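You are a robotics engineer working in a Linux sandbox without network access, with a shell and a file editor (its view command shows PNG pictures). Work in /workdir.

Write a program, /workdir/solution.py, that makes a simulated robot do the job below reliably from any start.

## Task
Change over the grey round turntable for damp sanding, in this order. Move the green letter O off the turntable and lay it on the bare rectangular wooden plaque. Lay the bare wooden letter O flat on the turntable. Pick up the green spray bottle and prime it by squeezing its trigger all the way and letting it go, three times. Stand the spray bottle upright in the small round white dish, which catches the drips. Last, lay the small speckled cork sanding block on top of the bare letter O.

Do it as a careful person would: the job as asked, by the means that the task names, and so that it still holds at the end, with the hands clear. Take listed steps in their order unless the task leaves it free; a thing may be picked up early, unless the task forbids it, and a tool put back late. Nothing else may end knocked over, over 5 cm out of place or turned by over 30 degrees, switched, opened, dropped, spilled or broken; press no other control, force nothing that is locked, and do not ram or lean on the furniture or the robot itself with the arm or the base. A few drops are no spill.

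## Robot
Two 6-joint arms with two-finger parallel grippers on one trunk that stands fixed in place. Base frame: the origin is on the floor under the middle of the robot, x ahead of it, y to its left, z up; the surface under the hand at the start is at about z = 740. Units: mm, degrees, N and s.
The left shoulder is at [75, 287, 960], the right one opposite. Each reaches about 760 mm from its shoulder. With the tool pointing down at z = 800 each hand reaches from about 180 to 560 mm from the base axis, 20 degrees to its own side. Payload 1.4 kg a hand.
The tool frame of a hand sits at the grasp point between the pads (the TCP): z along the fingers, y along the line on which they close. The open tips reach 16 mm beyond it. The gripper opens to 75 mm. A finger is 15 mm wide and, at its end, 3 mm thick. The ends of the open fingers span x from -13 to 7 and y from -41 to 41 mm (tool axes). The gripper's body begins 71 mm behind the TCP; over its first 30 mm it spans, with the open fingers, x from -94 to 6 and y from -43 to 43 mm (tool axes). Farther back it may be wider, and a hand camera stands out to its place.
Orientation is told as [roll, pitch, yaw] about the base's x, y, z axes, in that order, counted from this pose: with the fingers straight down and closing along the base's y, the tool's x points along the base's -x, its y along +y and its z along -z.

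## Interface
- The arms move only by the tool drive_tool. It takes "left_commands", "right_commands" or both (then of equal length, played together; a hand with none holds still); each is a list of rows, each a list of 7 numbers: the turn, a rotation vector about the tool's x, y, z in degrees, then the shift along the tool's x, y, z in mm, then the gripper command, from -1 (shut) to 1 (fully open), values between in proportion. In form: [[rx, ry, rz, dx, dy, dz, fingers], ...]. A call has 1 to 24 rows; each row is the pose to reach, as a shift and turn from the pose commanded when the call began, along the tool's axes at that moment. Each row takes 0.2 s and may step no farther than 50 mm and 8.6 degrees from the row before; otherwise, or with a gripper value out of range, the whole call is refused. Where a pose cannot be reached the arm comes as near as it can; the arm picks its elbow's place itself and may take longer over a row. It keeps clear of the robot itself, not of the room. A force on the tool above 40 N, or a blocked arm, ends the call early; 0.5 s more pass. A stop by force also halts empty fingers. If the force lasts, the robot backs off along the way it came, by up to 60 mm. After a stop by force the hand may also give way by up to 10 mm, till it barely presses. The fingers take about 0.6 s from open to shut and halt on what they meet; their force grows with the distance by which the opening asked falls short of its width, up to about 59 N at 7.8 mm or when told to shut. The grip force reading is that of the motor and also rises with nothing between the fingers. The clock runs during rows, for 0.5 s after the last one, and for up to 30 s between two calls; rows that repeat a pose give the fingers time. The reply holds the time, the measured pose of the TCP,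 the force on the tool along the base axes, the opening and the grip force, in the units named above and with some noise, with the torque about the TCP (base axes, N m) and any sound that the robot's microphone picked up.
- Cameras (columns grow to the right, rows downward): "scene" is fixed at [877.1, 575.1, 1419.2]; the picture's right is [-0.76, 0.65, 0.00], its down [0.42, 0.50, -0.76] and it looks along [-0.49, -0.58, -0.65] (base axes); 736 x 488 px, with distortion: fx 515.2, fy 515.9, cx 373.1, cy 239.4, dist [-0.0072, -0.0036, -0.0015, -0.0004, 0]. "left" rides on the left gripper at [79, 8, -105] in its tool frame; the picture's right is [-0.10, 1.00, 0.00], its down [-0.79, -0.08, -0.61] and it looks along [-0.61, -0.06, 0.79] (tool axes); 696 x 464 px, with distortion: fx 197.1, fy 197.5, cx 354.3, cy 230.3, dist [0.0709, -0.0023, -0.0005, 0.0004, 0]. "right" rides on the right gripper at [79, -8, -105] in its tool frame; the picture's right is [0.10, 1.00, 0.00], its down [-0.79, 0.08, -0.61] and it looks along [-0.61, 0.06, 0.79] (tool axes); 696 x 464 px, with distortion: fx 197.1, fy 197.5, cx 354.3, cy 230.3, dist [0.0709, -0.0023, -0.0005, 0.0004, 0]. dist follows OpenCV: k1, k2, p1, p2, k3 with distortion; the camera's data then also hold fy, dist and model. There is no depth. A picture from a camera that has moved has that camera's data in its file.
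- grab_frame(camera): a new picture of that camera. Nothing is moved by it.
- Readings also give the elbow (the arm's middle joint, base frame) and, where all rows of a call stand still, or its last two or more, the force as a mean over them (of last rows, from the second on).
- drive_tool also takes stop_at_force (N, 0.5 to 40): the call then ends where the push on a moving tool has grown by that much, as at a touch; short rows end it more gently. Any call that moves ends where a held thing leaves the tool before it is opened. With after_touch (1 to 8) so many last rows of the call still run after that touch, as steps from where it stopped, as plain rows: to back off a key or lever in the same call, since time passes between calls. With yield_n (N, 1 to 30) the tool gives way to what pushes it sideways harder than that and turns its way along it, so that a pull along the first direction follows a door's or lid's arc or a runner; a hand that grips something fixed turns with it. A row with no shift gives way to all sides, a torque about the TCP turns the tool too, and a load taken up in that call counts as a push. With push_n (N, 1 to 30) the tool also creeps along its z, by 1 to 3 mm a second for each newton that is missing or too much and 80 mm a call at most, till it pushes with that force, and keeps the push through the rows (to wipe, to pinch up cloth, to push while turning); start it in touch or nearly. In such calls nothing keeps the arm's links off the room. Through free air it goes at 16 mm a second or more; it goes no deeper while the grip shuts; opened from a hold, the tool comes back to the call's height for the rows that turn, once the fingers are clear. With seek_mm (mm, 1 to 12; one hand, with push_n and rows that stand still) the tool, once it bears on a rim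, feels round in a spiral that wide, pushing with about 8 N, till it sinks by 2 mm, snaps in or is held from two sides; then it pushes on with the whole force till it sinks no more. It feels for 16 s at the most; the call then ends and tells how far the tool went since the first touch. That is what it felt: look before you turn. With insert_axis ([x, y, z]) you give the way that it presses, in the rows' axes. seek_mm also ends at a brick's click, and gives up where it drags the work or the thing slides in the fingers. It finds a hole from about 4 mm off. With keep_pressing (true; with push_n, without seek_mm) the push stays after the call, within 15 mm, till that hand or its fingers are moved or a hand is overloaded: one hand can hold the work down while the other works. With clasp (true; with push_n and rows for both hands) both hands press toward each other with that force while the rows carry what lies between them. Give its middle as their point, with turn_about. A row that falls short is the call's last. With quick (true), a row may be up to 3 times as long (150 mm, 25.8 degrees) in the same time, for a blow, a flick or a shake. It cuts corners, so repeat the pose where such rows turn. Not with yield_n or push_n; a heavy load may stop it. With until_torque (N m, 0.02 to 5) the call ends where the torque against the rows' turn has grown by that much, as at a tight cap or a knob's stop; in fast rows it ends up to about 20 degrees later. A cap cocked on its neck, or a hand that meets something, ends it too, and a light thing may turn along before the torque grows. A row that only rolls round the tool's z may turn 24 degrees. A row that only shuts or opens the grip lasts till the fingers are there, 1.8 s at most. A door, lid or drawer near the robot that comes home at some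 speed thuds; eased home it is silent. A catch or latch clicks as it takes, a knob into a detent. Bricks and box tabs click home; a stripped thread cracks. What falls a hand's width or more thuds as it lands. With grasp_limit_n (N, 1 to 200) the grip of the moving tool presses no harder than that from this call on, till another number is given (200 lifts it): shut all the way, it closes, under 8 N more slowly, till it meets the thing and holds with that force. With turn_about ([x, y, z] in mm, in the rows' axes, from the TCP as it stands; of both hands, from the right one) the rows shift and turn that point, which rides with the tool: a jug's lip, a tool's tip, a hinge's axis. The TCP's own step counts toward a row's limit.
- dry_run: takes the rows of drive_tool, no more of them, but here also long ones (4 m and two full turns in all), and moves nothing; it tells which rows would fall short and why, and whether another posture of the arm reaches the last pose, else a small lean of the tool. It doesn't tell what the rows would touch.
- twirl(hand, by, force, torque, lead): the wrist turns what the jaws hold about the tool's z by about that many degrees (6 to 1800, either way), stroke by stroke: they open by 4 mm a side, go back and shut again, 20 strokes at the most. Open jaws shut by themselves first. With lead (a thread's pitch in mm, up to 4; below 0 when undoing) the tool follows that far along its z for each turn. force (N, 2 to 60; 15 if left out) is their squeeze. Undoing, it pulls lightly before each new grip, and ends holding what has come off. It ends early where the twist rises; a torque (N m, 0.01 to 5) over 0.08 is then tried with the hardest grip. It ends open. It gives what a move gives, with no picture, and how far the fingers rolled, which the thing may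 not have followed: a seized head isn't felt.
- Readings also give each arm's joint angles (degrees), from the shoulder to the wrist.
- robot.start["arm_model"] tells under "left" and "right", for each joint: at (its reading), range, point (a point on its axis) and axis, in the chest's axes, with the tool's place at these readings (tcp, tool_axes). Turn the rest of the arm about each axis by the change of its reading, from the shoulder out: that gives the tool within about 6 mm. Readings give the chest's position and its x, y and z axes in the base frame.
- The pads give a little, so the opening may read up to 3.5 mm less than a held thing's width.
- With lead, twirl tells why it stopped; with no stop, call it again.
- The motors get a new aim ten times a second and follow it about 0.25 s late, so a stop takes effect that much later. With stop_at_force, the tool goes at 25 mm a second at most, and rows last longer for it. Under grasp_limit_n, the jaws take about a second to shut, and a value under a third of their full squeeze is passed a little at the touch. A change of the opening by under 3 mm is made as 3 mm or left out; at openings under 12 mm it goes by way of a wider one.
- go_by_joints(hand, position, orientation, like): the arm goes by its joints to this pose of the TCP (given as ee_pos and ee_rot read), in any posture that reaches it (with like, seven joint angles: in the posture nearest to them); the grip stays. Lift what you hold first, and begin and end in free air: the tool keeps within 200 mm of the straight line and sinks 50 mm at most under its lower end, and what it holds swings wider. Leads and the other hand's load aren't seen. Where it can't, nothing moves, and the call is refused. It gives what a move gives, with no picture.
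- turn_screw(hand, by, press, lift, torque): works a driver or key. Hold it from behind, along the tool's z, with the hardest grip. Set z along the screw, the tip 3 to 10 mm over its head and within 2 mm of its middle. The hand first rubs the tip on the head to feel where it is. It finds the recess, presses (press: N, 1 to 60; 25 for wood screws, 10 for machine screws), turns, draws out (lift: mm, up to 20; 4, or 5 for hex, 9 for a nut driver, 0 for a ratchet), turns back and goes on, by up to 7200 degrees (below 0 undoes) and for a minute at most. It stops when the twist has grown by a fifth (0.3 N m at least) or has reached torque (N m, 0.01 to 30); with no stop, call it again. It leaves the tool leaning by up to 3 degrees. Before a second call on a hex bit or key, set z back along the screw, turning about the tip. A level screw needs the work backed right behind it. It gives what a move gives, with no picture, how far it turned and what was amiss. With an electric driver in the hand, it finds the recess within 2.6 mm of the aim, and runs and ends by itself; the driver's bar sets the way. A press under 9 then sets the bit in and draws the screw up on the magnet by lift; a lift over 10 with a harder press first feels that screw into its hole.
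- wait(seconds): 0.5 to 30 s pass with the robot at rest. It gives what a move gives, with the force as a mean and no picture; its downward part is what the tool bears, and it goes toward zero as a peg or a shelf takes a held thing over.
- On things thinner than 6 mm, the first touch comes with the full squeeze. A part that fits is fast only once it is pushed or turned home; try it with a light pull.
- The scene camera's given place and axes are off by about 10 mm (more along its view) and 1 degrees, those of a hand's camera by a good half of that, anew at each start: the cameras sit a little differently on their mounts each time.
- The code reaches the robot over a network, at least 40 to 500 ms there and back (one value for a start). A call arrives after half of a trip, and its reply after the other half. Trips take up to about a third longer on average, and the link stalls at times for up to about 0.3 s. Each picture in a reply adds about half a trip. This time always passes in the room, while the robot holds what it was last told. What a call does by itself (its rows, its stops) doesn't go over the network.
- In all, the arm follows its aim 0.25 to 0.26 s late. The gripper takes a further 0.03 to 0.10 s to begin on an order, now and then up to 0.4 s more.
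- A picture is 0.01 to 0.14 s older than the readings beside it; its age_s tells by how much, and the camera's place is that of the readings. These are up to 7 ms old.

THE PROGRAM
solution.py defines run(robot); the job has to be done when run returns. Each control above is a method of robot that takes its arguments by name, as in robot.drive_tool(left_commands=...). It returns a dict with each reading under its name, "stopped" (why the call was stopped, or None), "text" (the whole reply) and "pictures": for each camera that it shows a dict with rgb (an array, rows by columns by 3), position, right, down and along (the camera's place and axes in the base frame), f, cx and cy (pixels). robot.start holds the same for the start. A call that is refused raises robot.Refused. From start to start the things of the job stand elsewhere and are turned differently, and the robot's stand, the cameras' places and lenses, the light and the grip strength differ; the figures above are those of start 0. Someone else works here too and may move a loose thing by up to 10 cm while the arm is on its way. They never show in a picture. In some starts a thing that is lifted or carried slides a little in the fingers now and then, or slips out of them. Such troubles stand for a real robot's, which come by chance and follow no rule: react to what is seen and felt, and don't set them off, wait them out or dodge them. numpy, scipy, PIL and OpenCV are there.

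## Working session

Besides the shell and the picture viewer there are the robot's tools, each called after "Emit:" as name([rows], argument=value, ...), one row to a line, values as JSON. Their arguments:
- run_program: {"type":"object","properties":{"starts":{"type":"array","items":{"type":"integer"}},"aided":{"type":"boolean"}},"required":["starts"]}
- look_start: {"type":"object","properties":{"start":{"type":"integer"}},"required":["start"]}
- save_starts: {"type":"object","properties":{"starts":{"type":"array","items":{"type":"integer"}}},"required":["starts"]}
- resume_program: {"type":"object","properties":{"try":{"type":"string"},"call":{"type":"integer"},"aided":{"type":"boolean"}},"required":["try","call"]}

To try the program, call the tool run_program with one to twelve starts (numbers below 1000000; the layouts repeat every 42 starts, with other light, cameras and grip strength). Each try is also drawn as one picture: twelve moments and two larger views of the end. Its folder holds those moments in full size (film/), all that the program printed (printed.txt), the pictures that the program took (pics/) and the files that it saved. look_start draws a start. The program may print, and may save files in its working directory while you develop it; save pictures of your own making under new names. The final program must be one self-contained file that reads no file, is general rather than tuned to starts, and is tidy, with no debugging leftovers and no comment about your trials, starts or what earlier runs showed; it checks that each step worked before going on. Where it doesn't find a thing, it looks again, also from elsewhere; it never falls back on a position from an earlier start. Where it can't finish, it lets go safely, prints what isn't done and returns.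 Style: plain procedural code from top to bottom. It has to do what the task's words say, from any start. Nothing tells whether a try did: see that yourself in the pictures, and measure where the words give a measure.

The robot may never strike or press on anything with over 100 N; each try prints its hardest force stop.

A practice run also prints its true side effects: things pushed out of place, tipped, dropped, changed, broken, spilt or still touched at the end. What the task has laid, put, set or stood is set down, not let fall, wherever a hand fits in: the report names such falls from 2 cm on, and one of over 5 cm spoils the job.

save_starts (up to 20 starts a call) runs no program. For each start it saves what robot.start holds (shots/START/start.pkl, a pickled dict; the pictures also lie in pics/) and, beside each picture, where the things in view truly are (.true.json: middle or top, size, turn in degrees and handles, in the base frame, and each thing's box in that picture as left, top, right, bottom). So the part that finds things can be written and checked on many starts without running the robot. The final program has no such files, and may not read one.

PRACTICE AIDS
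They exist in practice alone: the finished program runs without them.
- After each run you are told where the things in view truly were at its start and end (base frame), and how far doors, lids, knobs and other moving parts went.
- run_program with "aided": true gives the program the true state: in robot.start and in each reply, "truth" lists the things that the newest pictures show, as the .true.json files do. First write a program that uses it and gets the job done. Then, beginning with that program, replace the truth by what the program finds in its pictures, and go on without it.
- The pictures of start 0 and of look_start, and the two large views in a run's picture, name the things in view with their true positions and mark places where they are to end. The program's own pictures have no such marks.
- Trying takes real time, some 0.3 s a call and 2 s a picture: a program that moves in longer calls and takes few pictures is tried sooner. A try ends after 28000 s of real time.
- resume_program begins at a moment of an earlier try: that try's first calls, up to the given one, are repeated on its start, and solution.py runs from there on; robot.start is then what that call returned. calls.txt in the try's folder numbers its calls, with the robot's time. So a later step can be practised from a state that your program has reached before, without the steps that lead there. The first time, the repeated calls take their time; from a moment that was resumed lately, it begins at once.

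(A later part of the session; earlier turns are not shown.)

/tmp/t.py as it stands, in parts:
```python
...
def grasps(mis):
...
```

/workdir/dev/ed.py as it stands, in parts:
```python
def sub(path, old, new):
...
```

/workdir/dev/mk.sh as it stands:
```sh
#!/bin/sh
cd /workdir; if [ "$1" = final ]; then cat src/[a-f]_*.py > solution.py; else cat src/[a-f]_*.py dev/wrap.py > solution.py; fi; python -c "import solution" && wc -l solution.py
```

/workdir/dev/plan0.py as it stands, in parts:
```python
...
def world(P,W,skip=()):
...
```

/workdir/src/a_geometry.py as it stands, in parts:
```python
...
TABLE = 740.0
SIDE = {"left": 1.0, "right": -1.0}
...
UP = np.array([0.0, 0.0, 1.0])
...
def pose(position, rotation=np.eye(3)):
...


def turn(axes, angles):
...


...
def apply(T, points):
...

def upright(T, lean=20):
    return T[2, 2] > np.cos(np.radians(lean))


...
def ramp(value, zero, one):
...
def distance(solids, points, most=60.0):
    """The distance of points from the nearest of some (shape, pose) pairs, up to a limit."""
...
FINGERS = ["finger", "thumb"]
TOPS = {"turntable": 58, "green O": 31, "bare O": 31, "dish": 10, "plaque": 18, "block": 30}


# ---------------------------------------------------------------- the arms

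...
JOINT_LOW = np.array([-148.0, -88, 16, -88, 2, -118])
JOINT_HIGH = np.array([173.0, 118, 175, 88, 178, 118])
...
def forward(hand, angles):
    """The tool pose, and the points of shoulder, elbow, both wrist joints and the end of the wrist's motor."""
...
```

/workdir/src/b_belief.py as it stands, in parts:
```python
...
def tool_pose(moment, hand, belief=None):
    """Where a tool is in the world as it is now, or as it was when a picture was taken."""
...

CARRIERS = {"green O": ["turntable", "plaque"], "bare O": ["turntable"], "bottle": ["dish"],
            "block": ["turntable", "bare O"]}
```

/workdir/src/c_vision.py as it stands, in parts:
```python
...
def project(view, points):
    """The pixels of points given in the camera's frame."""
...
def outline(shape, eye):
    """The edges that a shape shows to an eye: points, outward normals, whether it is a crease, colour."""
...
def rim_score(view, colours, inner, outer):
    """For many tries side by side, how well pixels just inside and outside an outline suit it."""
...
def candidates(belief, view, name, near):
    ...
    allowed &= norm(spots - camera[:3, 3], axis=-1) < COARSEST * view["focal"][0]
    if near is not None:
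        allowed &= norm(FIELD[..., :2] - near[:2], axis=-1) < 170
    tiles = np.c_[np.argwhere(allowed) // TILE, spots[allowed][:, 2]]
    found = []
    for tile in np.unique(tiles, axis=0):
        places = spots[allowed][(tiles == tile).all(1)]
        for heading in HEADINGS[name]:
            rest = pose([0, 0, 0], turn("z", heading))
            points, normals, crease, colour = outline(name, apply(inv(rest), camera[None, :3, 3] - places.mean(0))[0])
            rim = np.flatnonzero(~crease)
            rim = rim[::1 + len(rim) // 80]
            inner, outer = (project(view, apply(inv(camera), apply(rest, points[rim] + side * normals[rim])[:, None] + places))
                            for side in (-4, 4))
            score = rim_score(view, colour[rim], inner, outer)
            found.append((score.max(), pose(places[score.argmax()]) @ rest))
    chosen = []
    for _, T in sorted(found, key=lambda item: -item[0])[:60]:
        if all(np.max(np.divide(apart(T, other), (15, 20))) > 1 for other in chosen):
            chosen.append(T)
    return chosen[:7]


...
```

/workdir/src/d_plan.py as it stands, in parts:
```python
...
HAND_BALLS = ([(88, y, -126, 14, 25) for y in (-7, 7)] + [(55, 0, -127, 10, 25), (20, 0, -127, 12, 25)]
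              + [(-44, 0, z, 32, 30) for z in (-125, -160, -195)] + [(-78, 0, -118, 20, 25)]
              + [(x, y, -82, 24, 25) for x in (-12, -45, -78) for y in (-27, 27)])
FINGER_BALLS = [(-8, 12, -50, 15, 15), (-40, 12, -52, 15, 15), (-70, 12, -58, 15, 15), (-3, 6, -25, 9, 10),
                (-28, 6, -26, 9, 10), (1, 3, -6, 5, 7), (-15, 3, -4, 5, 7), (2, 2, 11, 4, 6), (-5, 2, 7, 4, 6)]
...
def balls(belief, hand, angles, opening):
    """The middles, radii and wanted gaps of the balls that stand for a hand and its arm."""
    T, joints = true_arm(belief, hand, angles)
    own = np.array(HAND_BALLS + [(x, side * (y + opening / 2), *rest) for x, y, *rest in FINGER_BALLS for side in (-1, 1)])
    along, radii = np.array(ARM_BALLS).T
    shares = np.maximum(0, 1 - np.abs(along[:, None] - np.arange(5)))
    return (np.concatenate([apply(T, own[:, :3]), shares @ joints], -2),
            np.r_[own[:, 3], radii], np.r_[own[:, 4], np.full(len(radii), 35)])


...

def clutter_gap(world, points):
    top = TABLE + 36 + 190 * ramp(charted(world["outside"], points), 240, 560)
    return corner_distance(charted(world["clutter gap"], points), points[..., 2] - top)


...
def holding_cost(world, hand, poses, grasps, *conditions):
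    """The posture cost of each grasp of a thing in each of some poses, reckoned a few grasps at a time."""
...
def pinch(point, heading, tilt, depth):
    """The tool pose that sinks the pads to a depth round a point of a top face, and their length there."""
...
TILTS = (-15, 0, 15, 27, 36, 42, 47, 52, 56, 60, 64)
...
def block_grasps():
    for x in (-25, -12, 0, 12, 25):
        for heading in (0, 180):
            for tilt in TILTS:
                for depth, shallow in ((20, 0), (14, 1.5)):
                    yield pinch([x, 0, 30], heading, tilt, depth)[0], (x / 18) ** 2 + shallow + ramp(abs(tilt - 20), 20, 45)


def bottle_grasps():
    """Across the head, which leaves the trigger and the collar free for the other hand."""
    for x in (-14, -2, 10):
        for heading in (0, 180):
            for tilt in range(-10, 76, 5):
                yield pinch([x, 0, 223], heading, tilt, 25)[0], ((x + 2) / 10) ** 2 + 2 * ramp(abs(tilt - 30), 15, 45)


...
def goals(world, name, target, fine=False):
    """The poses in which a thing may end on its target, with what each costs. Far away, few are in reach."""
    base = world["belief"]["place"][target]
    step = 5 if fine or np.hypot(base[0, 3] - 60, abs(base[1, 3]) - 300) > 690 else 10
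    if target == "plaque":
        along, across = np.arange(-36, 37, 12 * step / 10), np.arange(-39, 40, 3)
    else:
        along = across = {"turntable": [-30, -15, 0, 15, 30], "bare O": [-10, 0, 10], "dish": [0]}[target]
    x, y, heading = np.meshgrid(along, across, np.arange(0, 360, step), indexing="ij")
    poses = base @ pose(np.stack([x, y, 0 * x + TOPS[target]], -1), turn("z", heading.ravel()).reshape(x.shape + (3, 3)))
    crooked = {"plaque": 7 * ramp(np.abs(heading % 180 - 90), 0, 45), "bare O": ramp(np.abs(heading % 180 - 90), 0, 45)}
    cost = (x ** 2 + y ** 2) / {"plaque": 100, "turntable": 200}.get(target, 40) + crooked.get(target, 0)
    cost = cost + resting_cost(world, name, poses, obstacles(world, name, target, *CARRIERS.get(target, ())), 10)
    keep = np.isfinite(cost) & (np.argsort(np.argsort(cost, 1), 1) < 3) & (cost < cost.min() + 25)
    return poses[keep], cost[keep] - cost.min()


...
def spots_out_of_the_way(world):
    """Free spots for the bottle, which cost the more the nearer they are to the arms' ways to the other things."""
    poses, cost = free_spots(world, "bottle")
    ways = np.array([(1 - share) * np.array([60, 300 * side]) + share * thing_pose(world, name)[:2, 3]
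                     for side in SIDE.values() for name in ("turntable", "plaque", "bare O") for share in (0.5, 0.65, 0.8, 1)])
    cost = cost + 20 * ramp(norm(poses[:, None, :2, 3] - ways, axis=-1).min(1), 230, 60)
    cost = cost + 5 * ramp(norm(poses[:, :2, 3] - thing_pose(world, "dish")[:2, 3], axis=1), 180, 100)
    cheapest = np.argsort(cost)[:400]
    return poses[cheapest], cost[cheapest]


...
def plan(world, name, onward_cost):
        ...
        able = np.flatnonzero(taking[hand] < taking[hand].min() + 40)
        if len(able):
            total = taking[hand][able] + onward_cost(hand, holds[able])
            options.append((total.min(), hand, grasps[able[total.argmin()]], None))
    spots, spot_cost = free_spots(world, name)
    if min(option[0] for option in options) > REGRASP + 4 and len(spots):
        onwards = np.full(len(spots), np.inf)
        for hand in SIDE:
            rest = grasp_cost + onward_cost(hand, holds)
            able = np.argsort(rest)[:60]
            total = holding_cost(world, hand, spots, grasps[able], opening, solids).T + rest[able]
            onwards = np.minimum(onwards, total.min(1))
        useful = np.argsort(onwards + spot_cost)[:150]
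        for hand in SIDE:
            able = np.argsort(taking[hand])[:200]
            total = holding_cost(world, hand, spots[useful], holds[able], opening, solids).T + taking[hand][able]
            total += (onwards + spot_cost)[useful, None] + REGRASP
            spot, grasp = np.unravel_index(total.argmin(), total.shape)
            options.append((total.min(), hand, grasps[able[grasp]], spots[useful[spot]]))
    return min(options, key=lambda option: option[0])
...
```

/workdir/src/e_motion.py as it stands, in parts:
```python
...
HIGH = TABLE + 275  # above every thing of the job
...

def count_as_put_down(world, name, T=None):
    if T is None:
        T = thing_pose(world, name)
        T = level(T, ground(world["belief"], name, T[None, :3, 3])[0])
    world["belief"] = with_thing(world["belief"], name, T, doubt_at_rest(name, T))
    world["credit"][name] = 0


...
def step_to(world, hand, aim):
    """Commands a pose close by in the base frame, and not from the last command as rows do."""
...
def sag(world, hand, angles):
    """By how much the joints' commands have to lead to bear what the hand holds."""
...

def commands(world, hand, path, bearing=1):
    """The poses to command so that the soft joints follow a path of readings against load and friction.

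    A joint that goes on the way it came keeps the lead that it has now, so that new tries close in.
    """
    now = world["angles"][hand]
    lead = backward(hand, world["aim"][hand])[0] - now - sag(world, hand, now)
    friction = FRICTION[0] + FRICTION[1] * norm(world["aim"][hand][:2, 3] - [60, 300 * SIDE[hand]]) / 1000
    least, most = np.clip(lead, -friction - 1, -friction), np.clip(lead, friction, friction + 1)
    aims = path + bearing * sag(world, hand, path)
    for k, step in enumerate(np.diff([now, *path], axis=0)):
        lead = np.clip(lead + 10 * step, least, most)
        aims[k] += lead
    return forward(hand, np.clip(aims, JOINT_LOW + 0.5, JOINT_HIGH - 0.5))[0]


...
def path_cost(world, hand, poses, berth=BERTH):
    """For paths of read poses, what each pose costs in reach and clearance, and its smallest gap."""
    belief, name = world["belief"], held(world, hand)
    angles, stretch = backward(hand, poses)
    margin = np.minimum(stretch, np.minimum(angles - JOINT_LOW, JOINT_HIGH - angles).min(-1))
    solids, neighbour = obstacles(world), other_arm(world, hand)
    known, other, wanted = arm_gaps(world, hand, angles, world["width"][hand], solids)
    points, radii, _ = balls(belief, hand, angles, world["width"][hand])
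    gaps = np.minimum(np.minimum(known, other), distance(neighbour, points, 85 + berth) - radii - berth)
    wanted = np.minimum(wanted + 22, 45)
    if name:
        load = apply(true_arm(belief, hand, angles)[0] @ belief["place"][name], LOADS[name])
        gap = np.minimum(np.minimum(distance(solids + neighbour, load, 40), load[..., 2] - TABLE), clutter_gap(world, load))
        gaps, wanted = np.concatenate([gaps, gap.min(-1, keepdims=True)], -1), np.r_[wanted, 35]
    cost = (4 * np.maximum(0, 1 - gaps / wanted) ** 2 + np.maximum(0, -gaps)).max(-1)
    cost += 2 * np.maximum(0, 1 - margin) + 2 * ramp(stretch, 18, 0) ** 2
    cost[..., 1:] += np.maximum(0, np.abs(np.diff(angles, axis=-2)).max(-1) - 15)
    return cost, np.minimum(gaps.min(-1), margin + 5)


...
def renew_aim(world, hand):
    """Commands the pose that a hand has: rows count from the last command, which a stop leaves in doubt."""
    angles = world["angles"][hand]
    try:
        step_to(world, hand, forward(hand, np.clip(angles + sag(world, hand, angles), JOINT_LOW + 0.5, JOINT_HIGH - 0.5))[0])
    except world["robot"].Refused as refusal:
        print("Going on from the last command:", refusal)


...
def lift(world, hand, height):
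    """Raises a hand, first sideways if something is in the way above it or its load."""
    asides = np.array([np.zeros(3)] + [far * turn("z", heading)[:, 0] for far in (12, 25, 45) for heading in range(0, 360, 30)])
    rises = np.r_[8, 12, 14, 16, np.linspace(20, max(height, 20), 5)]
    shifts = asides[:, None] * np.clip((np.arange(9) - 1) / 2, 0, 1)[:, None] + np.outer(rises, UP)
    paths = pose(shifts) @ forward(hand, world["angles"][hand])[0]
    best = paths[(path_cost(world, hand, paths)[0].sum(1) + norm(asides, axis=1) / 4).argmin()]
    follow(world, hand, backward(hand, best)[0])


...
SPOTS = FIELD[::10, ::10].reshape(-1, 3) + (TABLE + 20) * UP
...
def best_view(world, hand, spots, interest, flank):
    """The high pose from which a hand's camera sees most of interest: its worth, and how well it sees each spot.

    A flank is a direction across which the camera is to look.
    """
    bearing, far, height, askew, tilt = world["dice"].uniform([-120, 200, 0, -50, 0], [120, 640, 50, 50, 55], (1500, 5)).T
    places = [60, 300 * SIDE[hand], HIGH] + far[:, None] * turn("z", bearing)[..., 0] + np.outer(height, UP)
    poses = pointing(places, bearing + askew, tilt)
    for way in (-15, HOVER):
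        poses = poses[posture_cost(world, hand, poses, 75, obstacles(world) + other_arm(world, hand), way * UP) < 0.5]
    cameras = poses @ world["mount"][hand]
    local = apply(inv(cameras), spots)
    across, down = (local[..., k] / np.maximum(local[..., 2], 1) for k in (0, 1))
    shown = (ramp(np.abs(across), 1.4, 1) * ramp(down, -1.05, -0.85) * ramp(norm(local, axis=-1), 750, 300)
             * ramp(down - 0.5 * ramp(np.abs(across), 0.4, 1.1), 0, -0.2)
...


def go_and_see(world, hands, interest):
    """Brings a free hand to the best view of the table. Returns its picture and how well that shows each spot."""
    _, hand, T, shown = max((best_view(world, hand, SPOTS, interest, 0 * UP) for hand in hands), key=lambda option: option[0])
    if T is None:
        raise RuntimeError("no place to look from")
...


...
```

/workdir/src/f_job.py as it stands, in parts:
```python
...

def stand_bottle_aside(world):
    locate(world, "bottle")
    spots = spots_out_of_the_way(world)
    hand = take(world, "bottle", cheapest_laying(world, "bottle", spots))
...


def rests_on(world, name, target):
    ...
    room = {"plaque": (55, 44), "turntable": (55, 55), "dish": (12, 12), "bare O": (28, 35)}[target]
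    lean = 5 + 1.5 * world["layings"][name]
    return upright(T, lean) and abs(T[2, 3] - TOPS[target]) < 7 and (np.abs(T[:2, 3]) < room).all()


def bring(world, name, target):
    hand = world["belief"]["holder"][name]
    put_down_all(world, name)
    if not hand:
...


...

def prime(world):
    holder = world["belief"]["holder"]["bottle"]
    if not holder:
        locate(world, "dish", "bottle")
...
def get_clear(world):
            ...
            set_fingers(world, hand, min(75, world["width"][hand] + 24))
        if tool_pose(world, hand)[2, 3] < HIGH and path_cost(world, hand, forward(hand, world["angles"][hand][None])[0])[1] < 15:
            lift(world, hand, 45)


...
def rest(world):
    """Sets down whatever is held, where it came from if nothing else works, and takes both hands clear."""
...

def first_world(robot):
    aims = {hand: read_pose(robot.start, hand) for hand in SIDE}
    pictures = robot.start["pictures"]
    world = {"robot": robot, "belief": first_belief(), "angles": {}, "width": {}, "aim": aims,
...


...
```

```bash
cd /workdir; cp -r src src_v3; cat src/[a-f]_*.py > /tmp/all.py; awk 'length>120 {print FILENAME": "FNR": "length}' src/*.py; python - <<'E'
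import ast,re,collections
s=open('/tmp/all.py').read(); t=ast.parse(s)
names=[]
for n in t.body:
    if isinstance(n,ast.FunctionDef): names.append(n.name)
    elif isinstance(n,ast.Assign):
        for x in ast.walk(n.targets[0]):
            if isinstance(x,ast.Name): names.append(x.id)
use=collections.Counter(x.id for x in ast.walk(t) if isinstance(x,ast.Name) and isinstance(x.ctx,ast.Load))
print('unused',[n for n in names if use[n]==0])
print('once',[n for n in names if use[n]==1])
for f in ast.walk(t):
    if isinstance(f,ast.FunctionDef):
        loads={x.id for x in ast.walk(f) if isinstance(x,ast.Name) and isinstance(x.ctx,ast.Load)}
        st={x.id for x in ast.walk(f) if isinstance(x,ast.Name) and isinstance(x.ctx,ast.Store)}|{a.arg for a in f.args.args}
        u=st-loads-{'_'}
        if u: print(f.name,u)
        sh=st&set(names)
        if sh: print('  shadows',f.name,sh)
print('no doc',[f.name for f in t.body if isinstance(f,ast.FunctionDef) and not ast.get_docstring(f)])
E
python - <<'E'
import pickle,glob,numpy as np
v=[]
for f in sorted(glob.glob('/workdir/shots/*/start.pkl')):
    d=pickle.load(open(f,'rb')); v.append(d['chest position'] if 'chest position' in d else d['chest_position'])
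v=np.array(v); print(len(v),v.min(0),v.max(0))
E
```

```text
src/c_vision.py: 236: 127
src/d_plan.py: 20: 123
src/d_plan.py: 130: 124
src/d_plan.py: 167: 121
src/d_plan.py: 193: 127
src/e_motion.py: 154: 124
src/e_motion.py: 201: 125
src/e_motion.py: 218: 128
src/e_motion.py: 273: 122
src/e_motion.py: 294: 126
src/f_job.py: 241: 129
unused ['run']
once ['upright', 'SCENE_DOUBT', 'ARM_DRIFT', 'LEANING', 'REST_DRIFT', 'GRIP_DRIFT', 'colour_maps', 'expected_edges', 'match_edges', 'rough_step', 'HEADINGS', 'candidates', 'face_points', 'FACES', 'face_evidence', 'search', 'drifted', 'vouched_for', 'bare_table', 'chart_table', 'FINGER_BALLS', 'PAD', 'block_grasps', 'bottle_grasps', 'GRASPS', 'spots_out_of_the_way', 'bottle_in_the_way', 'OPEN_HAND', 'LONGEST_LAG', 'SOFTNESS', 'WEIGHTS', 'route', 'renew_aim', 'watch_bottle', 'calibrate', 'survey', 'STROKES', 'pick', 'stand_bottle_aside', 'squeeze_trigger', 'prime', 'get_clear', 'check_all', 'first_world', 'PLACES', 'STEPS']
  shadows candidates {'rest'}
  shadows balls {'rest'}
  shadows plan {'rest'}
no doc ['pose', 'turn', 'untwist', 'apply', 'raised', 'upright', 'unit', 'ramp', 'slab', 'turned', 'part', 'side_distance', 'corner_distance', 'letter', 'without', 'thing_pose', 'camera_pose', 'held', 'finger_solids', 'picture_pose', 'in_frame', 'sample', 'lost', 'obstacles', 'other_arm', 'clutter_gap', 'block_grasps', 'gather', 'read_pose', 'note', 'count_as_put_down', 'set_fingers', 'look', 'put_down_all', 'stand_bottle_aside', 'bring', 'prime', 'first_world', 'run']
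86 [-3.000e-01 -2.000e-01  9.597e+02] [2.000e-01 2.000e-01 9.603e+02]
```

```bash
cd /workdir; cat > /tmp/e.py <<'E'
import sys; sys.path.insert(0,'/workdir/dev')
from ed import *
sub('a','''def upright(T, lean=20):
    return T[2, 2] > np.cos(np.radians(lean))
''','''def lean_of(T):
    return np.degrees(np.arccos(min(1, T[2, 2])))
''')
sub('f','''    lean = 5 + 1.5 * world["layings"][name]
    return upright(T, lean) and abs(T[2, 3] - TOPS[target]) < 7 and (np.abs(T[:2, 3]) < room).all()
''','''    upright = lean_of(T) < 5 + 1.5 * world["layings"][name]
    return upright and abs(T[2, 3] - TOPS[target]) < 7 and (np.abs(T[:2, 3]) < room).all()
''')
sub('b','''

CARRIERS = {"green O": ["turntable", "plaque"], "bare O": ["turntable"], "bottle": ["dish"],
            "block": ["turntable", "bare O"]}
''','')
sub('a','''"plaque": 18, "block": 30}
''','''"plaque": 18, "block": 30}
CARRIERS = {"green O": ["turntable", "plaque"], "bare O": ["turntable"], "bottle": ["dish"],
            "block": ["turntable", "bare O"]}  # what each thing can rest on, besides the table
''')
sub('c','''            rest = pose([0, 0, 0], turn("z", heading))
            points, normals, crease, colour = outline(name, apply(inv(rest), camera[None, :3, 3] - places.mean(0))[0])
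''','''            spun = pose([0, 0, 0], turn("z", heading))
            points, normals, crease, colour = outline(name, apply(inv(spun), camera[None, :3, 3] - places.mean(0))[0])
''')
sub('c','''            inner, outer = (project(view, apply(inv(camera), apply(rest, points[rim] + side * normals[rim])[:, None] + places))
                            for side in (-4, 4))
            score = rim_score(view, colour[rim], inner, outer)
            found.append((score.max(), pose(places[score.argmax()]) @ rest))
''','''            sides = [apply(spun, points[rim] + side * normals[rim])[:, None] + places for side in (-4, 4)]
            score = rim_score(view, colour[rim], *(project(view, apply(inv(camera), side)) for side in sides))
            found.append((score.max(), pose(places[score.argmax()]) @ spun))
''')
sub('d','''    own = np.array(HAND_BALLS + [(x, side * (y + opening / 2), *rest) for x, y, *rest in FINGER_BALLS for side in (-1, 1)])
''','''    fingers = [(x, side * (y + opening / 2), *others) for x, y, *others in FINGER_BALLS for side in (-1, 1)]
    own = np.array(HAND_BALLS + fingers)
''')
sub('d','''    for x in (-25, -12, 0, 12, 25):
        for heading in (0, 180):
            for tilt in TILTS:
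                for depth, shallow in ((20, 0), (14, 1.5)):
                    yield pinch([x, 0, 30], heading, tilt, depth)[0], (x / 18) ** 2 + shallow + ramp(abs(tilt - 20), 20, 45)
''','''    """Across the block's width, best near its middle."""
    for x, heading, tilt, (depth, cost) in product((-25, -12, 0, 12, 25), (0, 180), TILTS, ((20, 0), (14, 1.5))):
        yield pinch([x, 0, 30], heading, tilt, depth)[0], (x / 18) ** 2 + cost + ramp(abs(tilt - 20), 20, 45)
''')
sub('d','''    for x in (-14, -2, 10):
        for heading in (0, 180):
            for tilt in range(-10, 76, 5):
                yield pinch([x, 0, 223], heading, tilt, 25)[0], ((x + 2) / 10) ** 2 + 2 * ramp(abs(tilt - 30), 15, 45)
''','''    for x, heading, tilt in product((-14, -2, 10), (0, 180), range(-10, 76, 5)):
        yield pinch([x, 0, 223], heading, tilt, 25)[0], ((x + 2) / 10) ** 2 + 2 * ramp(abs(tilt - 30), 15, 45)
''')
sub('d','''    poses = base @ pose(np.stack([x, y, 0 * x + TOPS[target]], -1), turn("z", heading.ravel()).reshape(x.shape + (3, 3)))
    crooked = {"plaque": 7 * ramp(np.abs(heading % 180 - 90), 0, 45), "bare O": ramp(np.abs(heading % 180 - 90), 0, 45)}
    cost = (x ** 2 + y ** 2) / {"plaque": 100, "turntable": 200}.get(target, 40) + crooked.get(target, 0)
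''','''    rotations = turn("z", heading.ravel()).reshape(x.shape + (3, 3))
    poses = base @ pose(np.stack([x, y, 0 * x + TOPS[target]], -1), rotations)
    crooked = {"plaque": 7, "bare O": 1}.get(target, 0) * ramp(np.abs(heading % 180 - 90), 0, 45)
    cost = (x ** 2 + y ** 2) / {"plaque": 100, "turntable": 200}.get(target, 40) + crooked
''')
sub('d','''                     for side in SIDE.values() for name in ("turntable", "plaque", "bare O") for share in (0.5, 0.65, 0.8, 1)])
''','''                     for side in SIDE.values() for name in ("turntable", "plaque", "bare O")
                     for share in (0.5, 0.65, 0.8, 1)])
''')
sub('d','''            rest = grasp_cost + onward_cost(hand, holds)
            able = np.argsort(rest)[:60]
            total = holding_cost(world, hand, spots, grasps[able], opening, solids).T + rest[able]
''','''            using = grasp_cost + onward_cost(hand, holds)
            able = np.argsort(using)[:60]
            total = holding_cost(world, hand, spots, grasps[able], opening, solids).T + using[able]
''')
sub('e','''        gap = np.minimum(np.minimum(distance(solids + neighbour, load, 40), load[..., 2] - TABLE), clutter_gap(world, load))
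''','''        gap = np.min([distance(solids + neighbour, load, 40), load[..., 2] - TABLE, clutter_gap(world, load)], 0)
''')
sub('e','''    angles = world["angles"][hand]
    try:
        step_to(world, hand, forward(hand, np.clip(angles + sag(world, hand, angles), JOINT_LOW + 0.5, JOINT_HIGH - 0.5))[0])
''','''    angles = world["angles"][hand]
    try:
        step_to(world, hand, within_limits(hand, angles + sag(world, hand, angles)))
''')
sub('e','''    return forward(hand, np.clip(aims, JOINT_LOW + 0.5, JOINT_HIGH - 0.5))[0]
''','''    return within_limits(hand, aims)
''')
sub('e','''def commands(world''','''def within_limits(hand, angles):
    """The tool pose for joint angles that are kept inside their ranges."""
    return forward(hand, np.clip(angles, JOINT_LOW + 0.5, JOINT_HIGH - 0.5))[0]


def commands(world''')
sub('e','''    asides = np.array([np.zeros(3)] + [far * turn("z", heading)[:, 0] for far in (12, 25, 45) for heading in range(0, 360, 30)])
''','''    asides = np.vstack([np.zeros(3)] + [far * turn("z", np.arange(0, 360, 30))[..., 0] for far in (12, 25, 45)])
''')
sub('e','''    bearing, far, height, askew, tilt = world["dice"].uniform([-120, 200, 0, -50, 0], [120, 640, 50, 50, 55], (1500, 5)).T
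''','''    least, most = [-120, 200, 0, -50, 0], [120, 640, 50, 50, 55]
    bearing, far, height, askew, tilt = world["dice"].uniform(least, most, (1500, 5)).T
''')
sub('e','''    _, hand, T, shown = max((best_view(world, hand, SPOTS, interest, 0 * UP) for hand in hands), key=lambda option: option[0])
''','''    options = [best_view(world, hand, SPOTS, interest, 0 * UP) for hand in hands]
    _, hand, T, shown = max(options, key=lambda option: option[0])
''')
sub('f','''        if tool_pose(world, hand)[2, 3] < HIGH and path_cost(world, hand, forward(hand, world["angles"][hand][None])[0])[1] < 15:
''','''        gap = path_cost(world, hand, forward(hand, world["angles"][hand][None])[0])[1]
        if tool_pose(world, hand)[2, 3] < HIGH and gap < 15:
''')
sub('f','''def bring(world, name, target):
''','''def bring(world, name, target):
    """Lays a thing on its target, unless it lies well there already, and sees that it stays."""
''')
sub('f','''def prime(world):
''','''def prime(world):
    """One hand holds the bottle up by its head while the other works the trigger."""
''')
sub('f','''def stand_bottle_aside(world):
''','''def stand_bottle_aside(world):
    """Stands the bottle, which has to be moved later anyway, out of the arms' ways."""
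''')
sub('f','''def first_world(robot):
''','''def first_world(robot):
    """All that the program keeps: the belief, the arms' readings and commands, maps, and what has been done."""
''')
sub('e','''def count_as_put_down(world, name, T=None):
''','''def count_as_put_down(world, name, T=None):
    """Takes a thing to rest at a pose, or else right below the hand, until a picture tells better."""
''')
sub('d','''def clutter_gap(world, points):
''','''def clutter_gap(world, points):
    """How far points are from what else stands on the table, taken as the taller the farther out it is."""
''')
E
python /tmp/e.py; awk 'length>120 {print FILENAME": "FNR": "length}' src/*.py; dev/mk.sh final; python dev/t8.py 0 7 2>&1 | tail -12
```

```text
1813 solution.py
 0 26r~11t61 Lg10 >-24,24 a70 | 0rt36 L | 1lt45 p1 d0 | 1rt36 L | 13s
 7 7rt52 L >12,-9 a10 | 0rt27 L | 3rt70 p1 d0 | 0rt42 L | 8s
```

```bash
cd /workdir; dev/mk.sh
```

```text
1912 solution.py
```

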